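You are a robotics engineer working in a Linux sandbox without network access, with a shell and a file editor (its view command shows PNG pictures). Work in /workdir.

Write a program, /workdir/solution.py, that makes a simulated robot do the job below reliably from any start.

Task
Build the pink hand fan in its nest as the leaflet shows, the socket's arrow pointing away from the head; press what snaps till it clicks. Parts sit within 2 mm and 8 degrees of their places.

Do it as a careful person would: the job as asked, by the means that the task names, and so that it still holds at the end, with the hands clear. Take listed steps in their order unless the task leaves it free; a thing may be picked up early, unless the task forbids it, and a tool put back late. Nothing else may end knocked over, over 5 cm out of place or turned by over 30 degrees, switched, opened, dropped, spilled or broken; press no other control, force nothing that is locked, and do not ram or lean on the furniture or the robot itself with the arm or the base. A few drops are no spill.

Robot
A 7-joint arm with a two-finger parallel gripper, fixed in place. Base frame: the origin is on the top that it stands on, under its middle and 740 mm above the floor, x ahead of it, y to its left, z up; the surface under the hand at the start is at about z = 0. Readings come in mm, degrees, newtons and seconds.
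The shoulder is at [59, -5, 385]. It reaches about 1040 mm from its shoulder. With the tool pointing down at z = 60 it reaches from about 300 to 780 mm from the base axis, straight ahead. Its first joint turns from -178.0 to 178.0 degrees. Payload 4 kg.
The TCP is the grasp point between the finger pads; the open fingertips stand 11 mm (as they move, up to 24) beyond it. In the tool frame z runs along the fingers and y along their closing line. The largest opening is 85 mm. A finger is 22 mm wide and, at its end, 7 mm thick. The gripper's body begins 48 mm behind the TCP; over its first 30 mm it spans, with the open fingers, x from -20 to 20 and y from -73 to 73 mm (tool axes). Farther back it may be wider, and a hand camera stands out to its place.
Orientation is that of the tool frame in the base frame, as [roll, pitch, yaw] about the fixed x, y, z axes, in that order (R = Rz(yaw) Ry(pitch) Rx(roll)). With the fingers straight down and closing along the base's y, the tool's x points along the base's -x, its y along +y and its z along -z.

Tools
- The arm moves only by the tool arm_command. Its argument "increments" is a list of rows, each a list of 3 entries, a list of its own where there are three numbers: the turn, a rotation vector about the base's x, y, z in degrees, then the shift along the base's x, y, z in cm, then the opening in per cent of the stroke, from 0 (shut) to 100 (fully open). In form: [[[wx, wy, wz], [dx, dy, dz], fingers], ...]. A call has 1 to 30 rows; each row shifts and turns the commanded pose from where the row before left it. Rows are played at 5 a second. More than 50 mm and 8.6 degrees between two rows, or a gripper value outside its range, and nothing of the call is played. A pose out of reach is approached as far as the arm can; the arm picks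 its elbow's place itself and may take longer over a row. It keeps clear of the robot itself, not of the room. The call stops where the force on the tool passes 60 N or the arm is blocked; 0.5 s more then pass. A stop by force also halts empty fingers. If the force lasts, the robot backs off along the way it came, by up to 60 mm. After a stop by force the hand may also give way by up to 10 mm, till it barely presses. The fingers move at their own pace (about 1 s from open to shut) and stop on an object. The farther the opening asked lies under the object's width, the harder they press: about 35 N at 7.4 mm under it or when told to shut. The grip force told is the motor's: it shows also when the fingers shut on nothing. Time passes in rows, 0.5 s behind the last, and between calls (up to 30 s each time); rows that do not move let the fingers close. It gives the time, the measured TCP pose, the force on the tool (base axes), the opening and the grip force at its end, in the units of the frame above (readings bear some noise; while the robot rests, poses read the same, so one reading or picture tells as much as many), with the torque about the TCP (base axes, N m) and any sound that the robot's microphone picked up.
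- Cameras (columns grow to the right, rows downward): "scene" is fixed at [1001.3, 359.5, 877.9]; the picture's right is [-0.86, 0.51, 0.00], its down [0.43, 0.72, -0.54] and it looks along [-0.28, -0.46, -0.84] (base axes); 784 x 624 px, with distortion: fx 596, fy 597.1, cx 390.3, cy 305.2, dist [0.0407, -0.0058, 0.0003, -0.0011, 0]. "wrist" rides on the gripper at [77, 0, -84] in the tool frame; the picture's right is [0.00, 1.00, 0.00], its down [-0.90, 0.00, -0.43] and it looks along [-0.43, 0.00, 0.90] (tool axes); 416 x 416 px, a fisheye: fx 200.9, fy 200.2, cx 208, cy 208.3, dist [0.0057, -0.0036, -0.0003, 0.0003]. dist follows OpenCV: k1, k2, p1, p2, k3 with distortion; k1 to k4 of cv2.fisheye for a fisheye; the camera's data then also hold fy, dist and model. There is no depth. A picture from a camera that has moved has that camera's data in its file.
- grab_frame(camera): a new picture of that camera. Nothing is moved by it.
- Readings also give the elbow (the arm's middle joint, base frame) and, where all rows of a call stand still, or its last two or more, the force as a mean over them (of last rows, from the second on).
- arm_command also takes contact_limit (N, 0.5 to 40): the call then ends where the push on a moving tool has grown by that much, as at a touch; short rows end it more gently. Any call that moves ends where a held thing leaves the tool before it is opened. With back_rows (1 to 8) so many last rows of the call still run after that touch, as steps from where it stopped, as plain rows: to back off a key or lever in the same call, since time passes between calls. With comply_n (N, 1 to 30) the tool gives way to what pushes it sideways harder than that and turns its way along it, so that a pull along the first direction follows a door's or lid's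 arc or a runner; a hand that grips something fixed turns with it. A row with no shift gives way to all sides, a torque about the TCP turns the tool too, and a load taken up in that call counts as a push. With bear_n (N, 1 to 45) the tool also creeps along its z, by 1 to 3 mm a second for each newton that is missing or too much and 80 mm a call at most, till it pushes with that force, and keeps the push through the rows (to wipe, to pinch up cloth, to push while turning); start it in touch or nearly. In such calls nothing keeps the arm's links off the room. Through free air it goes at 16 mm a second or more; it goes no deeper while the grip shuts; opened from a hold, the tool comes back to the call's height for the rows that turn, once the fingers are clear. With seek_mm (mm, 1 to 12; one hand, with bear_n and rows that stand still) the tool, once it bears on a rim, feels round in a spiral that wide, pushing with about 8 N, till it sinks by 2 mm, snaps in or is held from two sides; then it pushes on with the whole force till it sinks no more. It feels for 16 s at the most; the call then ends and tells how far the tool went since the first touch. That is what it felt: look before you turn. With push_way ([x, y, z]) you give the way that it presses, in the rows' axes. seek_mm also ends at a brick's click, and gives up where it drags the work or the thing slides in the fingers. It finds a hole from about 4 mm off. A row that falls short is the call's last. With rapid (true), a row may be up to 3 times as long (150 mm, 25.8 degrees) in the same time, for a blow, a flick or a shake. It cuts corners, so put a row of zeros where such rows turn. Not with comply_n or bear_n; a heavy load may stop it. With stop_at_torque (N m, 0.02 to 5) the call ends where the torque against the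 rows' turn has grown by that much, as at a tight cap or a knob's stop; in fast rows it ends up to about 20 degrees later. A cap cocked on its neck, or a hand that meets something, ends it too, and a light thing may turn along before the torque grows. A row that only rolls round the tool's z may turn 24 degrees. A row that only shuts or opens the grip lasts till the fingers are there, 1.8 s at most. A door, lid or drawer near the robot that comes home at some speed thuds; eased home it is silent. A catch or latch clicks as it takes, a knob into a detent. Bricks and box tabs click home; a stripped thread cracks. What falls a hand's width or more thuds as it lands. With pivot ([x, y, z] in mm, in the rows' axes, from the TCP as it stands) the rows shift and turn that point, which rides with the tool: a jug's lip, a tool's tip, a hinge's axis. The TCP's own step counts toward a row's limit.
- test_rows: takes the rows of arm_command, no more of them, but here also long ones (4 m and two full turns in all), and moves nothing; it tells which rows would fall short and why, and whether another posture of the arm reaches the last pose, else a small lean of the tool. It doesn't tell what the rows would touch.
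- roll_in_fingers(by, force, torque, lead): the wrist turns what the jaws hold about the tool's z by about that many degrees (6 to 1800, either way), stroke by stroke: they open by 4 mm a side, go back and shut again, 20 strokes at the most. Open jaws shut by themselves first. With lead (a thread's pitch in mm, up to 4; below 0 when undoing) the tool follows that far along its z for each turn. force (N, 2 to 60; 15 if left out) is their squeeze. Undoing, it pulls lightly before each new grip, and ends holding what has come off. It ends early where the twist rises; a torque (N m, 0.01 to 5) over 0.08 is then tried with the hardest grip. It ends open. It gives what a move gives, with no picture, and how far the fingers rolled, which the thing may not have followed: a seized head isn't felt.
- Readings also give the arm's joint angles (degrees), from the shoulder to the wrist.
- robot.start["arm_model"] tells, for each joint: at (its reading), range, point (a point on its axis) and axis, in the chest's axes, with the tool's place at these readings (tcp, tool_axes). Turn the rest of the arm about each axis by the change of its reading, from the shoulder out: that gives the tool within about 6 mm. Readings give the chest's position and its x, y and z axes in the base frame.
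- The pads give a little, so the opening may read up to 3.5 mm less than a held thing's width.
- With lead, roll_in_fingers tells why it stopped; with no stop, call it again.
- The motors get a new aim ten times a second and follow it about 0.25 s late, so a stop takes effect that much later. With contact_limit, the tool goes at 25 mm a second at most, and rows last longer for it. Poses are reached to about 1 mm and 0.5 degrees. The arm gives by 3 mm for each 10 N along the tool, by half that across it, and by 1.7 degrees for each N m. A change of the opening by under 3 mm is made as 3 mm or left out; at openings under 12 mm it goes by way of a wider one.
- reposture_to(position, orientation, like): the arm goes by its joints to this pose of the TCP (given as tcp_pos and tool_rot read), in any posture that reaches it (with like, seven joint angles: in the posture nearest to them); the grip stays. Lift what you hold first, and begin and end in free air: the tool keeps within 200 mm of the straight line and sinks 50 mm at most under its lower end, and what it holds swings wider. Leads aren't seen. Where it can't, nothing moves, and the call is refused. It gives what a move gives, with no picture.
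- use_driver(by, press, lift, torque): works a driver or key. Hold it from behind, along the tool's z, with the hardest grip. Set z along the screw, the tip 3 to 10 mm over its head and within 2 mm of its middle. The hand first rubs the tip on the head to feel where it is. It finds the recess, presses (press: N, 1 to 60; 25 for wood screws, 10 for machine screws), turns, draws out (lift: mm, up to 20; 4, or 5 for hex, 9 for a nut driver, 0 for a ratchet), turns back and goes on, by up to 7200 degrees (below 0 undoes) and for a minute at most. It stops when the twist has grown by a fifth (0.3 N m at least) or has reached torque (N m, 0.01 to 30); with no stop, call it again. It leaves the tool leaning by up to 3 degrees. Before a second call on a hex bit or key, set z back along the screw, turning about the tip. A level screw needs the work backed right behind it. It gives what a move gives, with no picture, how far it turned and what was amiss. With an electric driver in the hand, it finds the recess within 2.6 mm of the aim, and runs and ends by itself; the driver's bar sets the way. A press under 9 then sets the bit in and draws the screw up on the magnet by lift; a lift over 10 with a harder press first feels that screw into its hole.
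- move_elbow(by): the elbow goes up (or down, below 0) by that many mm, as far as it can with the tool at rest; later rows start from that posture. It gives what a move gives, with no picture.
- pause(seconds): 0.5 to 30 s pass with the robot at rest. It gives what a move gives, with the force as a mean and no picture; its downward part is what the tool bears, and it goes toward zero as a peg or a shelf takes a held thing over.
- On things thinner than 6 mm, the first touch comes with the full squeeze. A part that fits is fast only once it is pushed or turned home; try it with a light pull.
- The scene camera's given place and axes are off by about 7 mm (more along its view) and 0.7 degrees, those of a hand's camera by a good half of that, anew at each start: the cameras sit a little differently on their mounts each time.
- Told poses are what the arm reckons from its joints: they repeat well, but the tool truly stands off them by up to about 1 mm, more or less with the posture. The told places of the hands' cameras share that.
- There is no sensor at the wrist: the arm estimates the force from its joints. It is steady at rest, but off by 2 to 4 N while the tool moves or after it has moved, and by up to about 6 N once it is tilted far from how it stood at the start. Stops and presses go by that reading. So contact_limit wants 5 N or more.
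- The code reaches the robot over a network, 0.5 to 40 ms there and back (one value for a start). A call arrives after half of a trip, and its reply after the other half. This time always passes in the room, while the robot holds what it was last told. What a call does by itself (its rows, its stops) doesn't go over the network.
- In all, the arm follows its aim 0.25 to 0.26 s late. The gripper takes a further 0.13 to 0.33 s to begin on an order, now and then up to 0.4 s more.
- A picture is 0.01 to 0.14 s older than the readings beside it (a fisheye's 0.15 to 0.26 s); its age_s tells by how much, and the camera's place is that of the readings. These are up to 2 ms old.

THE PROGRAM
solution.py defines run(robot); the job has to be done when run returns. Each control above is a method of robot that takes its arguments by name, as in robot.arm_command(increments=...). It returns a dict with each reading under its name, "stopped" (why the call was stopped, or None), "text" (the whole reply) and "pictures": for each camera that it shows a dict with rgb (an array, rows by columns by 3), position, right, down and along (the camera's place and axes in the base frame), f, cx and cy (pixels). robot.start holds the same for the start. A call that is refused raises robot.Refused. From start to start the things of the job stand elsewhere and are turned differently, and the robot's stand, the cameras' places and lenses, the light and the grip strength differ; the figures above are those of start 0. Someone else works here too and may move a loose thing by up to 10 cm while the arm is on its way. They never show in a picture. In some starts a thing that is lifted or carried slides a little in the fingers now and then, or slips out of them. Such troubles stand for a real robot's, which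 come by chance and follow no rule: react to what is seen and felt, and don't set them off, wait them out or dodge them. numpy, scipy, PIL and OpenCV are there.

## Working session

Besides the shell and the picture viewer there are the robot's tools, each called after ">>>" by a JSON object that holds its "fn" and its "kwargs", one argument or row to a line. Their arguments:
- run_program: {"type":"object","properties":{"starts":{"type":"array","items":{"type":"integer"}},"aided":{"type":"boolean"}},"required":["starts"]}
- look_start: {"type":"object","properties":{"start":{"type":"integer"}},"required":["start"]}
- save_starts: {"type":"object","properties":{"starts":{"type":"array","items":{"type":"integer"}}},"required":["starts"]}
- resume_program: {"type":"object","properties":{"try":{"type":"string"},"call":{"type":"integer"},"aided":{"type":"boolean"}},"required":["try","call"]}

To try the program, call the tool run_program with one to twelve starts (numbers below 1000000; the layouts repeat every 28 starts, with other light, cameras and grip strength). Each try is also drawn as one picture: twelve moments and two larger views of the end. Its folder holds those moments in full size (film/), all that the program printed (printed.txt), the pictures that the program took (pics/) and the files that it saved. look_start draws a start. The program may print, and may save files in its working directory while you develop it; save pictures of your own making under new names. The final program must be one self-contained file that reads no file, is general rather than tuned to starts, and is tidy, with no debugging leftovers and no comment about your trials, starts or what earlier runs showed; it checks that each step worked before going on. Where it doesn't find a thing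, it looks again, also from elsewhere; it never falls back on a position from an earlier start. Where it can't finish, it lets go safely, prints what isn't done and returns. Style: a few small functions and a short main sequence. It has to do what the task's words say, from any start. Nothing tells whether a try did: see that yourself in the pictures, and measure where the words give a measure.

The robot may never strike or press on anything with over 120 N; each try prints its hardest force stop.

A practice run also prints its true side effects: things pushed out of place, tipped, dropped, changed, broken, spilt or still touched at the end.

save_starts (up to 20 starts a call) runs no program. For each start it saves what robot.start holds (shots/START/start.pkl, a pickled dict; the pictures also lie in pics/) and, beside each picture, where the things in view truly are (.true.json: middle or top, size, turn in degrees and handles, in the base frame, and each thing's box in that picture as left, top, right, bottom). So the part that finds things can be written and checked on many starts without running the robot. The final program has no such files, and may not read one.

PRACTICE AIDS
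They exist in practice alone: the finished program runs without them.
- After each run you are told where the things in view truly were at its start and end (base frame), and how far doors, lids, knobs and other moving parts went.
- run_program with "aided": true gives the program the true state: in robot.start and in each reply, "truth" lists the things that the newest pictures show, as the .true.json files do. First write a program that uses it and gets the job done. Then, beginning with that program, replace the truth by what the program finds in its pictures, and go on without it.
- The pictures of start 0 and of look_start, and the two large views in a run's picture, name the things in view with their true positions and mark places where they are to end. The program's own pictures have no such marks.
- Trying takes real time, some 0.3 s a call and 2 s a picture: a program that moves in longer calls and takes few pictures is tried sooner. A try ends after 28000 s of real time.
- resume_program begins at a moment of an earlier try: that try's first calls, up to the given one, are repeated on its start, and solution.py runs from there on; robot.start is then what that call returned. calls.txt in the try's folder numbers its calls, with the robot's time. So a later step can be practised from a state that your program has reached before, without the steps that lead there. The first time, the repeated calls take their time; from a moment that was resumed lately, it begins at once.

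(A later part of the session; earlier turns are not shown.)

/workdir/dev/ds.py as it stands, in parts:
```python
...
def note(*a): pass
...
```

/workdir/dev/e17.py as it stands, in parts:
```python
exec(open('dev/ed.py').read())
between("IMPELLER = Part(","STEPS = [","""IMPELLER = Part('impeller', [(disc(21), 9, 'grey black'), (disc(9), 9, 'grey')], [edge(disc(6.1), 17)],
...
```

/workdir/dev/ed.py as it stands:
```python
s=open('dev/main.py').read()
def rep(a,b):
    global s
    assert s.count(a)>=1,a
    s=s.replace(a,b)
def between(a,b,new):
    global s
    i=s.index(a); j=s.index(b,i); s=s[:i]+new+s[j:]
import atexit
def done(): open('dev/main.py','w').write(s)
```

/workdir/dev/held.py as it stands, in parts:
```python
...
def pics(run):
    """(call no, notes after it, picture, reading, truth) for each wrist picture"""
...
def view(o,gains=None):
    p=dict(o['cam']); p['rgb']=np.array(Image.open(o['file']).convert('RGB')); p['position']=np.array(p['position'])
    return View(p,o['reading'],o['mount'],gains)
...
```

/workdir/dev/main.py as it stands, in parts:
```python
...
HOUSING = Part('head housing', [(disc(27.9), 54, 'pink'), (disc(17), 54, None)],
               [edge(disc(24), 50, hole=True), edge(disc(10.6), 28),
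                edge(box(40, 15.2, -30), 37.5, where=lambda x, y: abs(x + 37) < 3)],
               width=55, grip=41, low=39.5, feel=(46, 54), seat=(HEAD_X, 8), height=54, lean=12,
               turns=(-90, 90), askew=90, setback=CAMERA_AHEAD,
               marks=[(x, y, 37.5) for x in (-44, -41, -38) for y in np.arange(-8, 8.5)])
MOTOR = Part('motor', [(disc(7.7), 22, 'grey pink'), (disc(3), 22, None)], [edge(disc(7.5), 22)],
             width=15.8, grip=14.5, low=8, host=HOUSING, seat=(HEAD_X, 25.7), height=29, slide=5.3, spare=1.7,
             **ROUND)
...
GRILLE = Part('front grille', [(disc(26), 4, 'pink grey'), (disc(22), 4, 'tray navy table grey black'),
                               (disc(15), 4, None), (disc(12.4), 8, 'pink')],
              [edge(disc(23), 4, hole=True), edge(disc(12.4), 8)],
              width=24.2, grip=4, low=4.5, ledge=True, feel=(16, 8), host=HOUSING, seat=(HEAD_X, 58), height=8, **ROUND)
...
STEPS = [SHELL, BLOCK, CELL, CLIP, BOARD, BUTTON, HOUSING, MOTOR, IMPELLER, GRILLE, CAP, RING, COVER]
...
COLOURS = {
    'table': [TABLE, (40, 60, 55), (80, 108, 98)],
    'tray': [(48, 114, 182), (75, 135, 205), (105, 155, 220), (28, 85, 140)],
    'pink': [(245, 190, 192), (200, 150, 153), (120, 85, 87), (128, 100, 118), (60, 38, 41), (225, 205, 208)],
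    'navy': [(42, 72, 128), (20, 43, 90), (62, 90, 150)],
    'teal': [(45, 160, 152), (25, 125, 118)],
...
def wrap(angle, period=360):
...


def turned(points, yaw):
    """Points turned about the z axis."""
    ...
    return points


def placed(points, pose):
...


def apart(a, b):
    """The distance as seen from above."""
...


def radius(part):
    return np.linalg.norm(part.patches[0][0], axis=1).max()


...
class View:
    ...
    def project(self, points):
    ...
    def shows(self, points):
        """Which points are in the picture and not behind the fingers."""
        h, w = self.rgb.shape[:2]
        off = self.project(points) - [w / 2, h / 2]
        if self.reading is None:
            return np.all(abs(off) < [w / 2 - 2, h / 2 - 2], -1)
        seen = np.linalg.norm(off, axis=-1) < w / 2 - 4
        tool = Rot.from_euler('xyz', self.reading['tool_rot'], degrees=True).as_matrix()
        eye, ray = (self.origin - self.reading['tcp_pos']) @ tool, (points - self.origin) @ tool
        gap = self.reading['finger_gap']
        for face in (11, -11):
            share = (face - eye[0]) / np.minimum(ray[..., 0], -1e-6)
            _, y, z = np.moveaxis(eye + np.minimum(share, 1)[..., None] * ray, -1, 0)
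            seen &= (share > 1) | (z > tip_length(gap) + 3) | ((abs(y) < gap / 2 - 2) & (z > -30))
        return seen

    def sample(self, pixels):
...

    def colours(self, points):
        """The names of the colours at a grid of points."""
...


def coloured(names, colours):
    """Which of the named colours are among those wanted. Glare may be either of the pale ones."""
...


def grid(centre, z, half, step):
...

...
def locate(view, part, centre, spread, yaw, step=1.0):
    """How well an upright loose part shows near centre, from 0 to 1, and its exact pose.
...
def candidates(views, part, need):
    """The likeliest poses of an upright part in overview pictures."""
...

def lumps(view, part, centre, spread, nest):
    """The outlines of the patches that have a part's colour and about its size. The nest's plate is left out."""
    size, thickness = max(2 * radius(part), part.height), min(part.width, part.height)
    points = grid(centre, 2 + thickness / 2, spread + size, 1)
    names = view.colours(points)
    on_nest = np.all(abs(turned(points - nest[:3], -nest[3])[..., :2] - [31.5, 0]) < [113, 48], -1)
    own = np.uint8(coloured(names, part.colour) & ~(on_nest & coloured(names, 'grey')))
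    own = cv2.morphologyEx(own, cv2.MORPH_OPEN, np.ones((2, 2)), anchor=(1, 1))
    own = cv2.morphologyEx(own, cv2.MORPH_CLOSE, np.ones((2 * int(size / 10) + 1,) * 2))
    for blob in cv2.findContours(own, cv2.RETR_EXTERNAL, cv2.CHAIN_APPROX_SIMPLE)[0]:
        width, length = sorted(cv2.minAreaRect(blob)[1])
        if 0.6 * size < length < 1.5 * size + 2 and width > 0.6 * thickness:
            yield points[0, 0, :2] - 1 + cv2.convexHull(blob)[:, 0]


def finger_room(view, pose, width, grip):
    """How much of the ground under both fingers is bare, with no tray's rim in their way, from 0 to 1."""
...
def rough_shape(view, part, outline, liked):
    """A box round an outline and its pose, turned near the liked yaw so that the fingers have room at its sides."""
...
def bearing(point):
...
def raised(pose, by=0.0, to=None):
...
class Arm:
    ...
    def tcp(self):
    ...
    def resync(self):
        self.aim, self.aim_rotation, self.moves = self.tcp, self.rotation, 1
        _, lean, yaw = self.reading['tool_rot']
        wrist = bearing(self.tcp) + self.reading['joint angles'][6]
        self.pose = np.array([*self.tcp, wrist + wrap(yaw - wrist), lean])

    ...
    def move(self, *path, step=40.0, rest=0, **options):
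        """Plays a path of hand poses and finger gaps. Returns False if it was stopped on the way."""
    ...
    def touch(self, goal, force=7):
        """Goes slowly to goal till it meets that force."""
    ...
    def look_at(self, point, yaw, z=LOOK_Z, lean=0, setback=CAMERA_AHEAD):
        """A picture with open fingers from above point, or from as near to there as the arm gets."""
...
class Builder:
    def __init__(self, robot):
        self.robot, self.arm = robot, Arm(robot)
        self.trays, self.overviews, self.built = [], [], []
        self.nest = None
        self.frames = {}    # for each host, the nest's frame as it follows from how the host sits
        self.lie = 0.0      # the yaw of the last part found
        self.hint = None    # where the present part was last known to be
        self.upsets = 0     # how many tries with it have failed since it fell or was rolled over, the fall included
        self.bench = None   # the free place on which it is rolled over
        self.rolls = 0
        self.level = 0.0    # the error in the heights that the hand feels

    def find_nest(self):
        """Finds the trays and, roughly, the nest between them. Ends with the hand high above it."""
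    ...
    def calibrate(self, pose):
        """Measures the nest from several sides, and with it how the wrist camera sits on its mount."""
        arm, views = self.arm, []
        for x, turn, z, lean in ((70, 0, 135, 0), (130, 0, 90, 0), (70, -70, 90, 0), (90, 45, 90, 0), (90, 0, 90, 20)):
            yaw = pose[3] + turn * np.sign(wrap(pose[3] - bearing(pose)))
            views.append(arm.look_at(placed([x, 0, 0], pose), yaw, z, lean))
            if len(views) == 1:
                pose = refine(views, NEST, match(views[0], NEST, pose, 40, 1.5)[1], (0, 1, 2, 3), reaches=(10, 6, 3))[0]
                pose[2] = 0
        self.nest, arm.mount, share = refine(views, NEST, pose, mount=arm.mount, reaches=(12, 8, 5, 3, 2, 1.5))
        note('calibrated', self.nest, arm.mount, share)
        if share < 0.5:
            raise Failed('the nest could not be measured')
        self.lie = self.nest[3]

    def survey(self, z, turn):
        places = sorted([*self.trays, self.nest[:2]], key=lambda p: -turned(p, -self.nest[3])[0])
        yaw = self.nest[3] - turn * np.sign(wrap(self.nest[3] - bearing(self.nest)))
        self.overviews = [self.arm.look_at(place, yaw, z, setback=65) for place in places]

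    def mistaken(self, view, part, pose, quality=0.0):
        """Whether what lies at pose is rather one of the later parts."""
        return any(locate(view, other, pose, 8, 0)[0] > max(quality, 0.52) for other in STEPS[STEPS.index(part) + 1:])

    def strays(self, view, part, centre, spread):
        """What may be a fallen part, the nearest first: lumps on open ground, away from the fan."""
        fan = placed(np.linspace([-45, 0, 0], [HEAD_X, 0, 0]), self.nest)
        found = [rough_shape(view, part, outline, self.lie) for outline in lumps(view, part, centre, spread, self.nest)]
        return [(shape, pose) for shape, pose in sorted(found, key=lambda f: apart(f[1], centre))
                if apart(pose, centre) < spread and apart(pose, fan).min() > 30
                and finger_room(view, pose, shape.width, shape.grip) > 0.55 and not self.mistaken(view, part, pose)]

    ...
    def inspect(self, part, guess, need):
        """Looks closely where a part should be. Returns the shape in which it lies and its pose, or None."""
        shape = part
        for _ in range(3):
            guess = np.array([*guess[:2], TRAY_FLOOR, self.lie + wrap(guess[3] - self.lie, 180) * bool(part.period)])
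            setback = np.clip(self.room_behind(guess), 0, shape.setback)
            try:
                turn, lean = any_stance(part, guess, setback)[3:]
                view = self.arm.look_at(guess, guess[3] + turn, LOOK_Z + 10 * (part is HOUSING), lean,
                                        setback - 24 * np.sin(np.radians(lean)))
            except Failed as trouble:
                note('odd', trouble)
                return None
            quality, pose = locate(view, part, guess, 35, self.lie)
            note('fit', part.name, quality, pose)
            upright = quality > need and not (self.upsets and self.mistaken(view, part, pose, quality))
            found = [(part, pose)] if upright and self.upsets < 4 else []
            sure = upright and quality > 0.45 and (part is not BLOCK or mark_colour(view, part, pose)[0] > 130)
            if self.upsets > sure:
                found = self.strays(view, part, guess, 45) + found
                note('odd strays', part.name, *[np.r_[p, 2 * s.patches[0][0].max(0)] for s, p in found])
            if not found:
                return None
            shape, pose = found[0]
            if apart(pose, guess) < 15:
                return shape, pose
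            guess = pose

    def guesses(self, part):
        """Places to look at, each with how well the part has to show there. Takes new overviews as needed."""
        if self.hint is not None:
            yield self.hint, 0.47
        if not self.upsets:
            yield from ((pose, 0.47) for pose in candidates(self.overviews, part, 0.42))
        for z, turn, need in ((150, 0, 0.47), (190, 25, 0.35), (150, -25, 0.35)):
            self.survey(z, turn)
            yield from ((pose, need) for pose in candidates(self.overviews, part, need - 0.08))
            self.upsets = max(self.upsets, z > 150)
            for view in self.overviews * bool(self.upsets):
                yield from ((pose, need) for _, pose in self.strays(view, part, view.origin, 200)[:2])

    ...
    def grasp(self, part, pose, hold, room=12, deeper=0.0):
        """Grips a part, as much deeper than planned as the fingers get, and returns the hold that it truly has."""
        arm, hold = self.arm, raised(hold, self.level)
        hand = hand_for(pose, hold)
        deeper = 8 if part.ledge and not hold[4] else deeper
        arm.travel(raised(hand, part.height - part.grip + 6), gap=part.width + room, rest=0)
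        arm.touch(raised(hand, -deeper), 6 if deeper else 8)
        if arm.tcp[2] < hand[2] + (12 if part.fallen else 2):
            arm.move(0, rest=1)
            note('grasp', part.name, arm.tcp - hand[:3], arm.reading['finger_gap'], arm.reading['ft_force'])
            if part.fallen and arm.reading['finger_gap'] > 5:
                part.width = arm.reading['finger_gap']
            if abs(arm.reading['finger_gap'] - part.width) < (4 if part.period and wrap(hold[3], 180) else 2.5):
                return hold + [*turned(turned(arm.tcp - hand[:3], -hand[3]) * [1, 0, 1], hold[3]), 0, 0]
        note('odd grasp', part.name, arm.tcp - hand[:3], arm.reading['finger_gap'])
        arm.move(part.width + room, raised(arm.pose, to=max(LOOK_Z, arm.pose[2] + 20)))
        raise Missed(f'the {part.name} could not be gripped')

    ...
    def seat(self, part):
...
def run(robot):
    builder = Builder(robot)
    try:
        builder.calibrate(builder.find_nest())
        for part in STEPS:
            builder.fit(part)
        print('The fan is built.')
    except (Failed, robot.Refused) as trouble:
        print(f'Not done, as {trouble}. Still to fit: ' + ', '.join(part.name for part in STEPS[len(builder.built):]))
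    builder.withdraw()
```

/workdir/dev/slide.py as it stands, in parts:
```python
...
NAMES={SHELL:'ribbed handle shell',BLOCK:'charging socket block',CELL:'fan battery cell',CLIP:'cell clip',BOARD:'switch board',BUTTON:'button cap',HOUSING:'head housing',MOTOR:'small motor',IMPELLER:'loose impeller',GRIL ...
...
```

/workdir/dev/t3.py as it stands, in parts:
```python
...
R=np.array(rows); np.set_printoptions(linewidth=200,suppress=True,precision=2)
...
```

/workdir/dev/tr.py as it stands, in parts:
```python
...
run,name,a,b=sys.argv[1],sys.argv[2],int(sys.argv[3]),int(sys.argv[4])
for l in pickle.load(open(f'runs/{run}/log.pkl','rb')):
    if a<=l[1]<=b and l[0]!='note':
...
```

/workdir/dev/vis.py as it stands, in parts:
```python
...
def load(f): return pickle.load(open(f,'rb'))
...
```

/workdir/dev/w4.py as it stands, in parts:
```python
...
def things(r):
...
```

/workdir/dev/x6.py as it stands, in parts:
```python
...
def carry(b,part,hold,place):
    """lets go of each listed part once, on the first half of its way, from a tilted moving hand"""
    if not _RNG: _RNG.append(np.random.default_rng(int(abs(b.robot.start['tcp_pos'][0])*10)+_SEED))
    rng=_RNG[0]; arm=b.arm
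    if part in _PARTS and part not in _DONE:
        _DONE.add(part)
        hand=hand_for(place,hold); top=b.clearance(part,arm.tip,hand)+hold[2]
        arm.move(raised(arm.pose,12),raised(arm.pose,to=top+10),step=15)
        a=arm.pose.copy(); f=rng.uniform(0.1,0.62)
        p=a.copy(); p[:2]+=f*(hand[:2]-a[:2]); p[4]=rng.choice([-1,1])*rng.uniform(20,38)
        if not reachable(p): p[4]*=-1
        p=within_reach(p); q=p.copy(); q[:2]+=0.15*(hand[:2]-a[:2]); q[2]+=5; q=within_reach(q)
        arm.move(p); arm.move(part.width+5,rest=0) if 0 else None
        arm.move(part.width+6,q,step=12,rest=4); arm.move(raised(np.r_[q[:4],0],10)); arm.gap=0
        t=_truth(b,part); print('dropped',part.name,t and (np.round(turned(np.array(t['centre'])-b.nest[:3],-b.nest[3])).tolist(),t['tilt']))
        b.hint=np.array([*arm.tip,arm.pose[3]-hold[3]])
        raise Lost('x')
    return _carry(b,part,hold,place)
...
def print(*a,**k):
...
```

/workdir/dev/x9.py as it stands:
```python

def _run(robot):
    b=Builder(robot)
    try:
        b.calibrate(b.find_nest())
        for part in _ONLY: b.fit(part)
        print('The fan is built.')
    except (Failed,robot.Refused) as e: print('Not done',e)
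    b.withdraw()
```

```bash
cd /workdir; cat >> dev/t3.py <<'E'
print(np.corrcoef(R.T)[[2,3,10,11,12,13]])
for j in (0,1):
    A=np.c_[R[:,[j,4+j]],np.ones(len(R))]; w=np.linalg.lstsq(A,R[:,2+j],rcond=None)[0]; print('chk',j,w,(A@w-R[:,2+j]).std())
    A=np.c_[R[:,[j,2+j,6+j]],np.ones(len(R))]; w=np.linalg.lstsq(A,R[:,12+j],rcond=None)[0]; print('true cap',j,w,(A@w-R[:,12+j]).std())
    A=np.c_[R[:,[j]],np.ones(len(R))]; w=np.linalg.lstsq(A,R[:,8+j],rcond=None)[0]; print('true ring',j,w,(A@w-R[:,8+j]).std())
L=load('runs/048_start112/log.pkl'); on=False
for l in L:
    if l[0]=='note' and l[2][0]=='carried' and 'grille' in l[2][1]: on=True
    if l[0]=='note' and l[2][0]=='carried' and 'cover' in l[2][1]: on=False
    if on and l[0]=='note' and l[2][0]!='candidate': print('    ',l[2])
    if on and l[0]=='arm_command': print(l[1],l[3]['tcp_pos'],l[3]['finger_gap'],l[3]['ft_force'],[things(l[3]).get(NAMES[p],{}).get('centre') for p in (GRILLE,)])
E
python3 dev/t3.py | tail -n +9
```

```text
[[-0.47  0.04  1.   -0.04  0.08 -0.    0.07  0.07  0.03  0.09  0.16  0.17  0.16  0.18]
 [-0.08  0.17 -0.04  1.    0.18 -0.08  0.04 -0.2  -0.04  0.18  0.09  0.11  0.09  0.14]
 [ 0.08 -0.12  0.16  0.09  0.19 -0.22  0.13 -0.08  0.67  0.14  1.   -0.02  1.   -0.03]
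 [ 0.03  0.08  0.17  0.11 -0.33  0.2   0.09  0.13  0.12  0.69 -0.02  1.   -0.02  0.98]
 [ 0.08 -0.12  0.16  0.09  0.19 -0.22  0.13 -0.08  0.67  0.14  1.   -0.02  1.   -0.03]
 [ 0.04  0.1   0.18  0.14 -0.33  0.18  0.07  0.12  0.12  0.67 -0.03  0.98 -0.03  1.  ]]
chk 0 [-0.51 -0.08 -0.13] 0.38208578406463745
true cap 0 [ 0.34  0.41  0.31 -0.58] 0.6959225214128694
true ring 0 [ 0.34 -0.31] 0.5224956483420294
chk 1 [ 0.42 -0.09 -0.19] 0.5352064555429024
true cap 1 [0.28 0.25 0.33 0.08] 0.8186355080110097
true ring 1 [0.34 0.38] 0.49290646453823955
     ['carried', 'front grille', None, 23.7]
173 [666.0, -17.8, 86.0] 23.7 [0.8, 0.1, 2.3] [[666.0, -18.0, 62.0]]
     ['touch', 'front grille', array([-0.46, -0.62, -0.1 ])]
174 [664.9, -17.4, 85.9] 27.9 [1.4, -0.5, 2.2] [[665.0, -17.0, 62.0]]
175 [665.6, -17.6, 116.1] 27.9 [-0.7, -1.1, 0.7] [[665.0, -17.0, 62.0]]
176 [665.2, -17.3, 104.9] 16.0 [-0.3, 0.2, 3.7] [[665.0, -17.0, 62.0]]
177 [666.0, -16.7, 90.3] 16.0 [1.2, -0.3, 3.8] [[666.0, -17.0, 62.0]]
178 [665.6, -16.8, 90.3] 16.0 [1.1, -0.3, 4.1] [[665.0, -17.0, 62.0]]
     ['pressed', 'front grille', np.float64(0.32716049382715795)]
179 [664.5, -16.6, 109.6] 16.0 [2.6, 0.1, -0.9] [[665.0, -17.0, 62.0]]
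180 [665.8, -95.0, 100.4] 85.2 [1.8, 0.8, 2.3] [[665.0, -17.0, 62.0]]
     ['check', 'front grille', array([-0.36, -0.02,  0.  ,  0.  ]), np.float64(1.0)]
182 [717.9, 79.1, 89.8] 85.2 [0.5, 0.0, 1.7] [[665.0, -17.0, 62.0]]
     ['fit', 'display cap', np.float64(0.6331168389320373), array([714.  , 155.85,   4.  ,  93.45])]
184 [714.0, 156.0, 41.2] 35.6 [0.2, -1.2, 2.5] [[665.0, -17.0, 62.0]]
185 [714.4, 155.9, 31.2] 35.6 [1.2, -0.1, 3.9] [[665.0, -17.0, 62.0]]
186 [714.4, 155.9, 31.4] 23.1 [1.8, -0.1, 4.2] [[665.0, -17.0, 62.0]]
     ['grasp', 'display cap', array([0.4 , 0.05, 0.04]), 23.1, [1.8, -0.1, 4.2]]
187 [713.8, 155.1, 100.5] 23.1 [0.4, 0.0, 1.2] [[665.0, -17.0, 62.0]]
188 [665.1, -17.4, 100.4] 23.1 [1.0, -0.5, 2.6] [[665.0, -17.0, 62.0]]
     ['carried', 'display cap', None, 23.1]
189 [665.7, -17.7, 89.6] 23.1 [1.7, 0.4, 3.4] [[666.0, -17.0, 62.0]]
     ['touch', 'display cap', array([ 0.09, -0.3 ,  1.2 ])]
190 [665.7, -17.7, 89.5] 27.2 [1.3, 0.2, 2.8] [[666.0, -17.0, 62.0]]
191 [665.5, -18.1, 119.6] 27.2 [-0.4, 0.6, 1.8] [[666.0, -17.0, 62.0]]
192 [664.9, -17.6, 107.2] 0.0 [0.0, 0.6, 1.2] [[666.0, -17.0, 62.0]]
193 [666.0, -18.1, 94.0] 0.0 [-1.5, -1.1, 3.6] [[666.0, -18.0, 62.0]]
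194 [665.5, -17.6, 93.1] 0.0 [0.8, -0.8, 4.3] [[666.0, -17.0, 62.0]]
     ['HEARD', ': snap']
     ['pressed', 'display cap', np.float64(0.07530864197530462)]
195 [664.4, -17.5, 111.7] 0.0 [0.8, -0.5, 0.6] [[666.0, -17.0, 62.0]]
196 [644.6, 162.3, 89.5] 84.8 [1.1, 0.7, 2.1] [[666.0, -17.0, 62.0]]
     ['fit', 'front ring', np.float64(0.8615916967391968), array([640.37, 239.12,   4.  ,  93.45])]
198 [639.8, 238.8, 38.5] 68.8 [0.9, 0.2, 3.0] [[666.0, -17.0, 62.0]]
199 [640.6, 239.2, 29.4] 68.8 [0.0, -0.2, 2.6] [[666.0, -17.0, 62.0]]
200 [640.9, 239.1, 30.3] 56.4 [0.0, -1.1, 1.7] [[666.0, -17.0, 62.0]]
     ['grasp', 'front ring', array([ 0.53, -0.02,  0.34]), 56.4, [0.0, -1.1, 1.7]]
201 [640.0, 239.3, 102.7] 56.4 [2.2, 0.4, 0.6] [[666.0, -17.0, 62.0]]
202 [665.9, -17.5, 102.7] 56.4 [0.1, -0.6, 2.3] [[666.0, -17.0, 62.0]]
     ['carried', 'front ring', None, 56.4]
203 [666.1, -16.8, 85.4] 56.4 [0.0, -0.5, 2.8] [[666.0, -17.0, 62.0]]
     ['touch', 'front ring', array([ 0.71, -0.73,  0.6 ])]
204 [665.7, -17.9, 85.4] 60.8 [0.9, -0.3, 2.2] [[666.0, -18.0, 62.0]]
205 [665.6, -17.4, 115.8] 60.8 [0.9, -0.9, 1.8] [[666.0, -18.0, 62.0]]
206 [664.9, -18.0, 104.3] 45.6 [-0.4, -0.6, 2.0] [[666.0, -18.0, 62.0]]
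207 [665.9, -17.4, 91.4] 45.6 [1.3, -0.3, 4.6] [[666.0, -18.0, 62.0]]
208 [665.6, -17.3, 90.4] 45.2 [-0.7, -0.4, 5.2] [[666.0, -18.0, 62.0]]
     ['HEARD', ': snap']
     ['pressed', 'front ring', np.float64(0.40864197530864743)]
209 [664.0, -17.5, 109.0] 45.2 [2.0, -0.4, 1.4] [[665.0, -18.0, 62.0]]
210 [664.8, -133.6, 89.2] 85.2 [0.2, 0.4, 1.3] [[665.0, -18.0, 62.0]]
     ['check', 'handle shell', array([ 0.14, -0.43,  0.  , -0.17]), np.float64(0.9785714285714285)]
212 [556.7, -351.9, 89.9] 85.2 [3.5, 1.5, 1.6] [[665.0, -18.0, 62.0]]
     ['fit', 'handle cover', np.float64(0.7764112531411939), array([ 556.08, -349.6 ,    4.  ,   92.63])]
214 [555.5, -349.2, 50.4] 52.0 [0.7, 0.3, 2.0] [[665.0, -18.0, 62.0]]
215 [556.3, -349.9, 33.6] 52.0 [0.3, -1.3, 3.3] [[665.0, -18.0, 62.0]]
216 [556.2, -350.0, 33.9] 40.0 [0.6, -0.5, 3.0] [[665.0, -18.0, 62.0]]
     ['grasp', 'handle cover', array([ 0.12, -0.4 , -0.46]), 40.0, [0.6, -0.5, 3.0]]
217 [556.4, -349.8, 104.8] 40.0 [0.6, -0.3, 1.5] [[665.0, -18.0, 62.0]]
218 [664.9, -114.1, 105.6] 40.0 [0.3, -2.2, 0.5] [[665.0, -18.0, 62.0]]
```

```bash
cd /workdir; cat > dev/e18.py <<'E'
exec(open('dev/ed.py').read())
rep("""        arm.touch(raised(hand, -deeper), 6 if deeper else 8)
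""","""        arm.touch(raised(hand, -deeper), 6 if deeper else 8)
        if arm.tcp[2] > hand[2] + 2 and room > 8 and not part.fallen:   # a tray's rim may be in the way
            note('odd narrow', part.name, arm.tcp - hand[:3])
            arm.move(raised(hand, to=arm.tcp[2] + 3), part.width + room / 2 - 1, rest=1)
            arm.touch(raised(hand, -deeper), 6 if deeper else 8)
""")
done()
E
python3 dev/e18.py
cat > dev/t4.py <<'E'
exec(open('dev/ds.py').read())
ims=[]
for run,part in (('046_start8',GRILLE),('046_start13',MOTOR),('046_start25',HOUSING),('046_start23',HOUSING)):
    P=pics('runs/'+run); g=view(P[0]).gains
    c=[]
    for o in P[-14:]:
        t=things(o).get(NAMES[part])
        if t:
            v=view(o,g); c.append((apart(v.origin,t['centre']),v,t))
    _,v,t=min(c,key=lambda c:c[0]); print(run,t,np.round(v.origin))
    pts=grid(t['centre'],t['centre'][2],75,0.5); im=v.sample(v.project(pts)).clip(0,255).astype(np.uint8)[::-1]
    names=v.colours(pts)[::-1]; m=np.zeros_like(im)
    for k,s in COLOURS.items(): m[names==k]=s[0]
    m[names=='glare']=255
    ims.append(np.vstack([im,m]))
cv2.imwrite('dev/o.png',np.hstack(ims)[...,::-1])
E
python3 dev/t4.py
```

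```text
046_start8 {'name': 'front grille', 'centre': [619.0, 133.0, 8.0], 'size': [51.0, 50.0, 8.0], 'yaw': 96.0, 'tilt': 0, 'foot_top_z': [4.0, 12.0]} [621. 136. 169.]
046_start13 {'name': 'small motor', 'centre': [675.0, 336.0, 12.0], 'size': [16.0, 16.0, 29.0], 'yaw': -27.0, 'tilt': 90, 'foot_top_z': [1.0, 23.0]} [643. 302. 268.]
046_start25 {'name': 'head housing', 'centre': [628.0, 111.0, 31.0], 'size': [75.0, 55.0, 54.0], 'yaw': 85.0, 'tilt': 0, 'foot_top_z': [4.0, 58.0]} [625. 120. 182.]
046_start23 {'name': 'head housing', 'centre': [528.0, 66.0, 25.0], 'size': [75.0, 55.0, 54.0], 'yaw': -86.0, 'tilt': 90, 'foot_top_z': [-14.0, 63.0]} [525.  63. 185.]
```

View /workdir/dev/o.png

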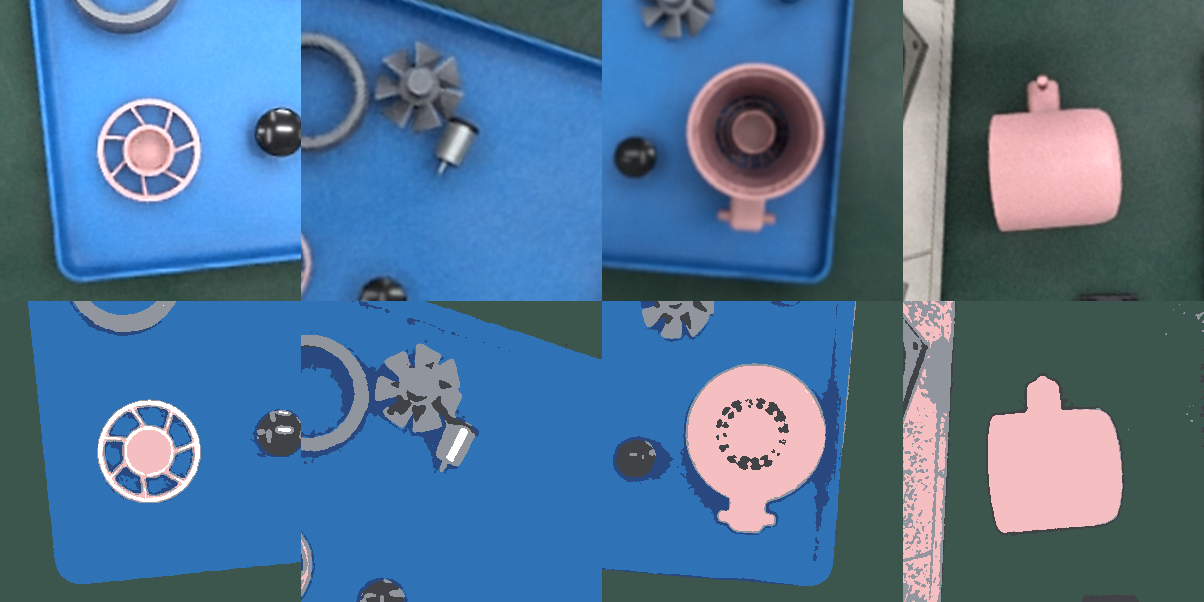

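```bash
cd /workdir; cat > dev/t4.py <<'E'
exec(open('dev/ds.py').read())
ims=[]
for run,part in (('046_start8',GRILLE),('046_start13',MOTOR),('046_start25',HOUSING),('046_start23',HOUSING)):
    P=pics('runs/'+run); g=view(P[0]).gains; L=load(f'runs/{run}/log.pkl')
    nest,mount=[l[2][1:3] for l in L if l[0]=='note' and l[2][0]=='calibrated'][-1]
    T=[things(o).get(NAMES[part]) for o in P]; last=[t for t in T if t][-1]
    c=[(apart(view(o,g).origin,t['centre']),i,view(o,g),t) for i,(o,t) in enumerate(zip(P,T)) if t and apart(t['centre'],last['centre'])<2]
    c.sort(key=lambda c:c[0]); print(run,last)
    for d,i,v,t in c[:3]:
        print('  view',i,round(d),round(v.origin[2]),'locate %.2f'%locate(v,part,np.array(t['centre'],float),20,90)[0])
        for outline in lumps(v,part,np.array(t['centre'],float),30,nest):
            s,p=rough_shape(v,part,outline,90)
            print('      ',np.round(p),np.round(2*s.patches[0][0].max(0)),'room %.2f'%finger_room(v,p,s.width,s.grip),[(o.name,round(q,2)) for o in STEPS[STEPS.index(part)+1:] if (q:=locate(v,o,p,8,0)[0])>.3])
    _,_,v,t=c[0]
    pts=grid(t['centre'],t['centre'][2],75,0.5); im=v.sample(v.project(pts)).clip(0,255).astype(np.uint8)[::-1]
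    names=v.colours(pts)[::-1]; m=np.zeros_like(im)
    for k,s in COLOURS.items(): m[names==k]=s[0]
    m[names=='glare']=255
    ims.append(np.vstack([im,m]))
cv2.imwrite('dev/o.png',np.hstack(ims)[...,::-1])
E
python3 dev/t4.py; tail -22 runs/046_start23/log.txt
```

```text
046_start8 {'name': 'front grille', 'centre': [643.0, 42.0, 9.0], 'size': [51.0, 50.0, 8.0], 'yaw': 81.0, 'tilt': 12, 'foot_top_z': [-1.0, 20.0]}
  view 42 15 169 locate 0.00
  view 50 141 230 locate 0.00
  view 44 142 229 locate 0.00
046_start13 {'name': 'small motor', 'centre': [675.0, 336.0, 12.0], 'size': [16.0, 16.0, 29.0], 'yaw': -27.0, 'tilt': 90, 'foot_top_z': [1.0, 23.0]}
  view 48 46 268 locate 0.29
  view 40 47 230 locate 0.33
  view 53 50 232 locate 0.25
046_start25 {'name': 'head housing', 'centre': [536.0, 77.0, 29.0], 'size': [75.0, 55.0, 54.0], 'yaw': 32.0, 'tilt': 88, 'foot_top_z': [-11.0, 69.0]}
  view 24 12 182 locate 0.23
  view 25 79 234 locate 0.29
  view 18 83 232 locate 0.31
046_start23 {'name': 'head housing', 'centre': [534.0, 108.0, 25.0], 'size': [75.0, 55.0, 54.0], 'yaw': -87.0, 'tilt': 90, 'foot_top_z': [-14.0, 63.0]}
  view 25 55 185 locate 0.30
       [466. 152.   0.  90.] [80. 35.] room 0.47 []
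       [532. 105.   0.  82.] [75. 69.] room 0.87 []
  view 33 165 235 locate 0.00
  view 27 168 235 locate 0.00
  60 candidate head housing 0.84 [762.3 265.4 4.00 82.64]
  62 fit head housing 0.88 [762.4 265.6 4.00 82.16]
  65 grasp head housing [-0.27 0.33 -0.01] 56.00 [0.20 -1.10 0.20]
  71 fit head housing 0.00 [736.0 156.4 0.00 0.00]
  71 odd strays head housing
  83 candidate head housing 0.29 [773.0 149.4 0.00 135.1]
  85 fit head housing 0.27 [776.1 148.3 0.00 32.49]
  85 odd strays head housing [777.1 143.9 0.00 -0.34 77.99 71.15]
  85 case head housing False 90 [777.1 143.9 0.00 -0.34] [770.0 142.0 25.00]
  87 free place [68.18 119.9 0.00] 71.51 57.71
  90 grasp head housing [0.12 0.42 2.01] 51.10 [-0.80 0.80 3.00]
  92 carried head housing None 51.10
  97 fit head housing 0.30 [528.4 56.42 0.00 274.2]
  97 odd strays head housing [524.0 64.40 0.00 277.6 74.41 66.74]
  99 fit head housing 0.26 [530.0 57.60 0.00 281.6]
  99 odd strays head housing [524.6 69.64 0.00 285.1 76.62 67.45]
  99 case head housing False 90 [524.6 69.64 0.00 285.1] [528.0 66.00 25.00]
 103 grasp head housing [-0.15 0.26 -0.67] 52.00 [-0.10 -2.20 0.50]
 105 carried head housing None 52.00
 111 fit head housing 0.26 [532.6 91.39 0.00 272.5]
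 111 odd strays head housing
cpu 21
```

View /workdir/dev/o.png

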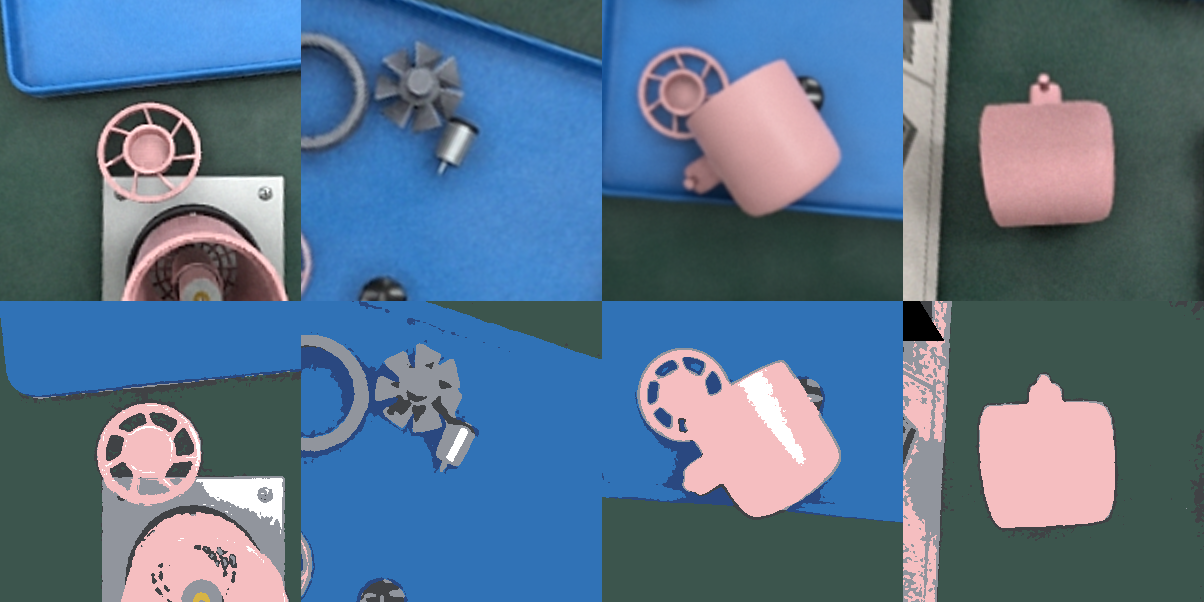

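```bash
cd /workdir; cat > dev/e19.py <<'E'
exec(open('dev/ed.py').read())
between("def lumps(","    own = cv2.morphologyEx(own, cv2.MORPH_OPEN",'''def silhouette(view, part, pose, z):
    """Points round what an upright part hides, in this view, of the level z."""
    rays = placed([[*point, h] for point in part.patches[0][0] for h in (0, part.height)], pose) - view.origin
    return view.origin + rays * (z - view.origin[2]) / rays[:, 2:]


def lumps(view, part, centre, spread, nest, known):
    """The outlines of the patches with a part's colour and about its size, but for the nest and known parts."""
    size, thickness = max(2 * radius(part), part.height), min(part.width, part.height)
    points = grid(centre, 2 + thickness / 2, spread + size, 1)
    names = view.colours(points)
    on_nest = np.all(abs(turned(points - nest[:3], -nest[3])[..., :2] - [31.5, 0]) < [113, 48], -1)
    own = np.uint8(coloured(names, part.colour) & ~(on_nest & coloured(names, 'grey')))
    for other, pose in known:
        hull = cv2.convexHull(np.int32((silhouette(view, other, pose, points[0, 0, 2]) - points[0, 0])[:, :2].round()))
        cv2.polylines(cv2.fillConvexPoly(own, hull, 0), [hull], True, 0, 4)
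''')
rep("""        found = [rough_shape(view, part, outline, self.lie) for outline in lumps(view, part, centre, spread, self.nest)]
""","""        known = [(other, self.seat(other)) for other in self.built]
        known += [(other, pose) for other in after(part) if other.colour == part.colour
                  for pose in candidates([view], other, 0.52)[:1]]
        found = [rough_shape(view, part, outline, self.lie)
                 for outline in lumps(view, part, centre, spread, self.nest, known)]
""")
rep("for other in STEPS[STEPS.index(part) + 1:])","for other in after(part))")
rep("def radius(part):","def after(part):\n    return STEPS[STEPS.index(part) + 1:]\n\n\ndef radius(part):")
rep("self.strays(view, part, guess, 45) + found","self.strays(view, part, guess, 45 if found else 75) + found")
done()
E
python3 dev/e19.py
cat > dev/t5.py <<'E'
exec(open('dev/ds.py').read())
import time
class R: start={'finger_gap':85,'tcp_pos':[500,0,300],'tool_rot':[180,0,0],'joint angles':[0]*7}
for run,part in (('046_start8',GRILLE),('046_start13',MOTOR),('046_start25',HOUSING),('046_start23',HOUSING)):
    P=pics('runs/'+run); g=view(P[0]).gains; L=load(f'runs/{run}/log.pkl')
    b=Builder(R); b.nest=[l[2][1] for l in L if l[0]=='note' and l[2][0]=='calibrated'][-1]; b.built=STEPS[:STEPS.index(part)]; b.lie=90
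    T=[things(o).get(NAMES[part]) for o in P]; last=[t for t in T if t][-1]
    c=[(apart(view(o,g).origin,t['centre']),i,view(o,g),t) for i,(o,t) in enumerate(zip(P,T)) if t and apart(t['centre'],last['centre'])<2]
    c.sort(key=lambda c:c[0]); print(run,last['centre'])
    for d,i,v,t in c[:5]:
        t0=time.time(); S=b.strays(v,part,v.origin,200)
        print('  view',i,round(d),round(v.origin[2]),'%.1fs'%(time.time()-t0),[np.round(np.r_[p,2*s.patches[0][0].max(0)]).tolist() for s,p in S])
E
python3 dev/t5.py
```

```text
046_start8 [643.0, 42.0, 9.0]
  view 42 15 169 3.0s [[642.0, 41.0, 0.0, 105.0, 51.0, 53.0]]
  view 50 141 230 3.1s [[646.0, 35.0, 0.0, 112.0, 20.0, 52.0]]
  view 44 142 229 2.7s []
  view 47 145 269 3.2s [[641.0, 46.0, 0.0, 105.0, 38.0, 51.0]]
  view 49 158 229 2.8s [[643.0, 38.0, 0.0, 105.0, 61.0, 54.0]]
046_start13 [675.0, 336.0, 12.0]
  view 48 46 268 0.7s [[677.0, 338.0, 4.0, 90.0, 22.0, 18.0]]
  view 40 47 230 1.4s [[603.0, 282.0, 4.0, 60.0, 23.0, 12.0], [678.0, 331.0, 4.0, 90.0, 25.0, 19.0], [577.0, 302.0, 4.0, 90.0, 13.0, 28.0], [579.0, 254.0, 4.0, 75.0, 15.0, 31.0]]
  view 53 50 232 0.7s [[677.0, 331.0, 4.0, 90.0, 25.0, 20.0]]
  view 45 90 166 0.4s []
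  view 46 101 168 0.4s []
046_start25 [536.0, 77.0, 29.0]
  view 24 12 182 2.9s []
  view 25 79 234 3.2s []
  view 18 83 232 3.1s []
  view 21 86 273 3.5s []
  view 17 87 183 3.6s [[532.0, 87.0, 0.0, 158.0, 95.0, 77.0]]
046_start23 [534.0, 108.0, 25.0]
  view 25 55 185 3.4s [[532.0, 105.0, 0.0, 82.0, 75.0, 69.0]]
  view 33 165 235 2.6s []
  view 27 168 235 2.7s []
  view 30 173 275 2.9s []
  view 32 243 235 2.5s []
```

```bash
cd /workdir; cat > dev/e20.py <<'E'
exec(open('dev/ed.py').read())
between("    def survey(","    def mistaken(",'''    def survey(self, z=150, turn=0):
        """Overview pictures of the trays and the nest."""
        places = sorted([*self.trays, self.nest[:2]], key=lambda p: -turned(p, -self.nest[3])[0])
        yaw = self.nest[3] - turn * np.sign(wrap(self.nest[3] - bearing(self.nest)))
        return [self.arm.look_at(place, yaw, z, setback=65) for place in places]

    def take_stock(self):
        views = self.survey()
        self.stock = {part: candidates(views, part, 0.42) for part in STEPS}

    def others(self, view, part):
        """The parts that are built or still to come, with their poses as this view shows them or else as known."""
        known = [(other, self.seat(other)) for other in self.built]
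        for other in after(part):
            for earlier in self.stock[other][:1]:
                quality, pose = locate(view, other, earlier, 15, 0)
                known.append((other, pose if quality > 0.45 else earlier))
        return known

''')
between("        known = [(other, self.seat(other)) for other in self.built]\n        known += ","        return [(shape, pose) for shape, pose in sorted","""        found = [rough_shape(view, part, outline, self.lie)
                 for outline in lumps(view, part, centre, spread, self.nest, self.others(view, part))]
""")
rep("for pose in candidates(self.overviews, part, 0.42))","for pose in self.stock[part])")
rep("""            self.survey(z, turn)
            yield from ((pose, need) for pose in candidates(self.overviews, part, need - 0.08))""","""            views = self.survey(z, turn)
            yield from ((pose, need) for pose in candidates(views, part, need - 0.08))""")
rep("for view in self.overviews * bool(self.upsets):","for view in views * bool(self.upsets):")
rep("""        self.trays, self.overviews, self.built = [], [], []
        self.nest = None
""","""        self.nest, self.trays, self.built = None, [], []
        self.stock = {}     # for each part, where it seemed to lie before the work began
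""")
rep("""        builder.calibrate(builder.find_nest())
""","""        builder.calibrate(builder.find_nest())
        builder.take_stock()
""")
done()
E
python3 dev/e20.py; sed -i 's/        b.calibrate(b.find_nest())/        b.calibrate(b.find_nest()); b.take_stock()/' dev/x9.py
sed -i 's/b.lie=90$/b.lie=90; V=[view(o,g) for o in P[5:8]]; t0=time.time(); b.stock={p:candidates(V,p,.42) for p in STEPS}; print(time.time()-t0,[len(x) for x in b.stock.values()])/' dev/t5.py; python3 dev/t5.py
```

```text
25.658169269561768 [1, 1, 1, 2, 1, 2, 1, 3, 1, 1, 1, 1, 1]
046_start8 [643.0, 42.0, 9.0]
  view 42 15 169 0.7s [[642.0, 41.0, 0.0, 105.0, 51.0, 53.0]]
  view 50 141 230 0.6s [[646.0, 35.0, 0.0, 112.0, 20.0, 52.0]]
  view 44 142 229 0.4s []
  view 47 145 269 0.7s [[641.0, 46.0, 0.0, 105.0, 38.0, 51.0]]
  view 49 158 229 0.7s [[643.0, 38.0, 0.0, 105.0, 61.0, 54.0]]
26.512566804885864 [2, 1, 1, 1, 1, 2, 1, 3, 1, 1, 1, 1, 1]
046_start13 [675.0, 336.0, 12.0]
  view 48 46 268 0.6s []
  view 40 47 230 0.5s []
  view 53 50 232 0.6s []
  view 45 90 166 0.6s []
  view 46 101 168 0.8s [[659.0, 373.0, 4.0, 68.0, 45.0, 38.0]]
27.498836517333984 [1, 1, 1, 1, 1, 3, 1, 3, 1, 1, 1, 1, 1]
046_start25 [536.0, 77.0, 29.0]
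  view 24 12 182 0.5s []
  view 25 79 234 0.5s []
  view 18 83 232 0.6s []
  view 21 86 273 0.6s []
  view 17 87 183 0.5s []
23.567151069641113 [2, 1, 1, 2, 1, 3, 1, 3, 1, 1, 1, 1, 1]
046_start23 [534.0, 108.0, 25.0]
  view 25 55 185 0.8s [[532.0, 105.0, 0.0, 82.0, 75.0, 69.0]]
  view 33 165 235 0.4s []
  view 27 168 235 0.4s []
  view 30 173 275 0.5s []
  view 32 243 235 0.6s []
```

```bash
cd /workdir; cat > dev/e21.py <<'E'
exec(open('dev/ed.py').read())
rep("locate(view, other, earlier, 15, 0)","locate(view, other, earlier, 50, 0, 1.25)")
done()
E
python3 dev/e21.py; cat >> dev/t5.py <<'E'
    if run.endswith('25'):
        v=c[0][2]; print([(o.name,np.round(p[:2]),round(locate(v,o,p,50,0)[0],2),things(P[c[0][1]]).get(NAMES[o],{}).get('centre')) for o,p in b.others(v,part)[6:]])
        pts=grid(c[0][3]['centre'],29,100,1); own=np.uint8(coloured(v.colours(pts),'pink'))*255
        for other,pose in b.others(v,part):
            hull = cv2.convexHull(np.int32((silhouette(v, other, pose, 29) - pts[0, 0])[:, :2].round())); cv2.polylines(own,[hull],True,128,1)
        print(cv2.minAreaRect(max(cv2.findContours(np.uint8(own==255),cv2.RETR_EXTERNAL,cv2.CHAIN_APPROX_SIMPLE)[0],key=cv2.contourArea)))
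E
python3 dev/t5.py
```

```text
25.491313219070435 [1, 1, 1, 2, 1, 2, 1, 3, 1, 1, 1, 1, 1]
046_start8 [643.0, 42.0, 9.0]
  view 42 15 169 0.7s [[642.0, 41.0, 0.0, 105.0, 51.0, 53.0]]
  view 50 141 230 0.6s [[646.0, 35.0, 0.0, 112.0, 20.0, 52.0]]
  view 44 142 229 0.4s []
  view 47 145 269 0.7s [[641.0, 46.0, 0.0, 105.0, 38.0, 51.0]]
  view 49 158 229 0.8s [[643.0, 38.0, 0.0, 105.0, 61.0, 54.0]]
26.812420129776 [2, 1, 1, 1, 1, 2, 1, 3, 1, 1, 1, 1, 1]
046_start13 [675.0, 336.0, 12.0]
  view 48 46 268 0.8s [[677.0, 338.0, 4.0, 90.0, 22.0, 18.0]]
  view 40 47 230 0.8s [[678.0, 331.0, 4.0, 90.0, 25.0, 19.0]]
  view 53 50 232 0.7s [[677.0, 331.0, 4.0, 90.0, 25.0, 20.0]]
  view 45 90 166 0.6s []
  view 46 101 168 0.8s [[659.0, 373.0, 4.0, 68.0, 45.0, 38.0]]
27.362037658691406 [1, 1, 1, 1, 1, 3, 1, 3, 1, 1, 1, 1, 1]
046_start25 [536.0, 77.0, 29.0]
  view 24 12 182 0.6s []
  view 25 79 234 0.5s []
  view 18 83 232 0.7s []
  view 21 86 273 0.6s []
  view 17 87 183 0.6s []
[('motor', array([651., 203.]), 0.0, [650.0, 203.0, 19.0]), ('impeller', array([585., 196.]), 0.0, [584.0, 196.0, 12.0]), ('front grille', array([497., 109.]), 0.0, [496.0, 109.0, 8.0]), ('display cap', array([562., 106.]), 0.0, [563.0, 106.0, 8.0]), ('front ring', array([502., 199.]), 0.0, [502.0, 199.0, 9.0]), ('handle cover', array([ 542., -388.]), 0.0, [542.0, -386.0, 13.0])]
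((92.7626953125, 113.66151428222656), (76.63931274414062, 96.02378845214844), 29.19748306274414)
25.024991989135742 [2, 1, 1, 2, 1, 3, 1, 3, 1, 1, 1, 1, 1]
046_start23 [534.0, 108.0, 25.0]
  view 25 55 185 0.9s [[532.0, 105.0, 0.0, 82.0, 75.0, 69.0]]
  view 33 165 235 0.5s []
  view 27 168 235 0.4s []
  view 30 173 275 0.6s []
  view 32 243 235 0.6s []
```

```bash
cd /workdir; sed -e 's/f=rng.uniform(0.1,0.62)/f=rng.uniform(0.0,0.8)/' -e 's/rng.uniform(20,38)/rng.uniform(4,22)/' dev/x6.py > dev/x10.py; (cat dev/main.py dev/dbg.py dev/x10.py dev/x9.py; echo "_SEED=5; _PARTS=[CELL,HOUSING,MOTOR,IMPELLER,GRILLE,CAP,RING]; _ONLY=[SHELL,CELL,HOUSING,MOTOR,IMPELLER,GRILLE,CAP,RING]") > solution.py
```

```text
(no output)
```

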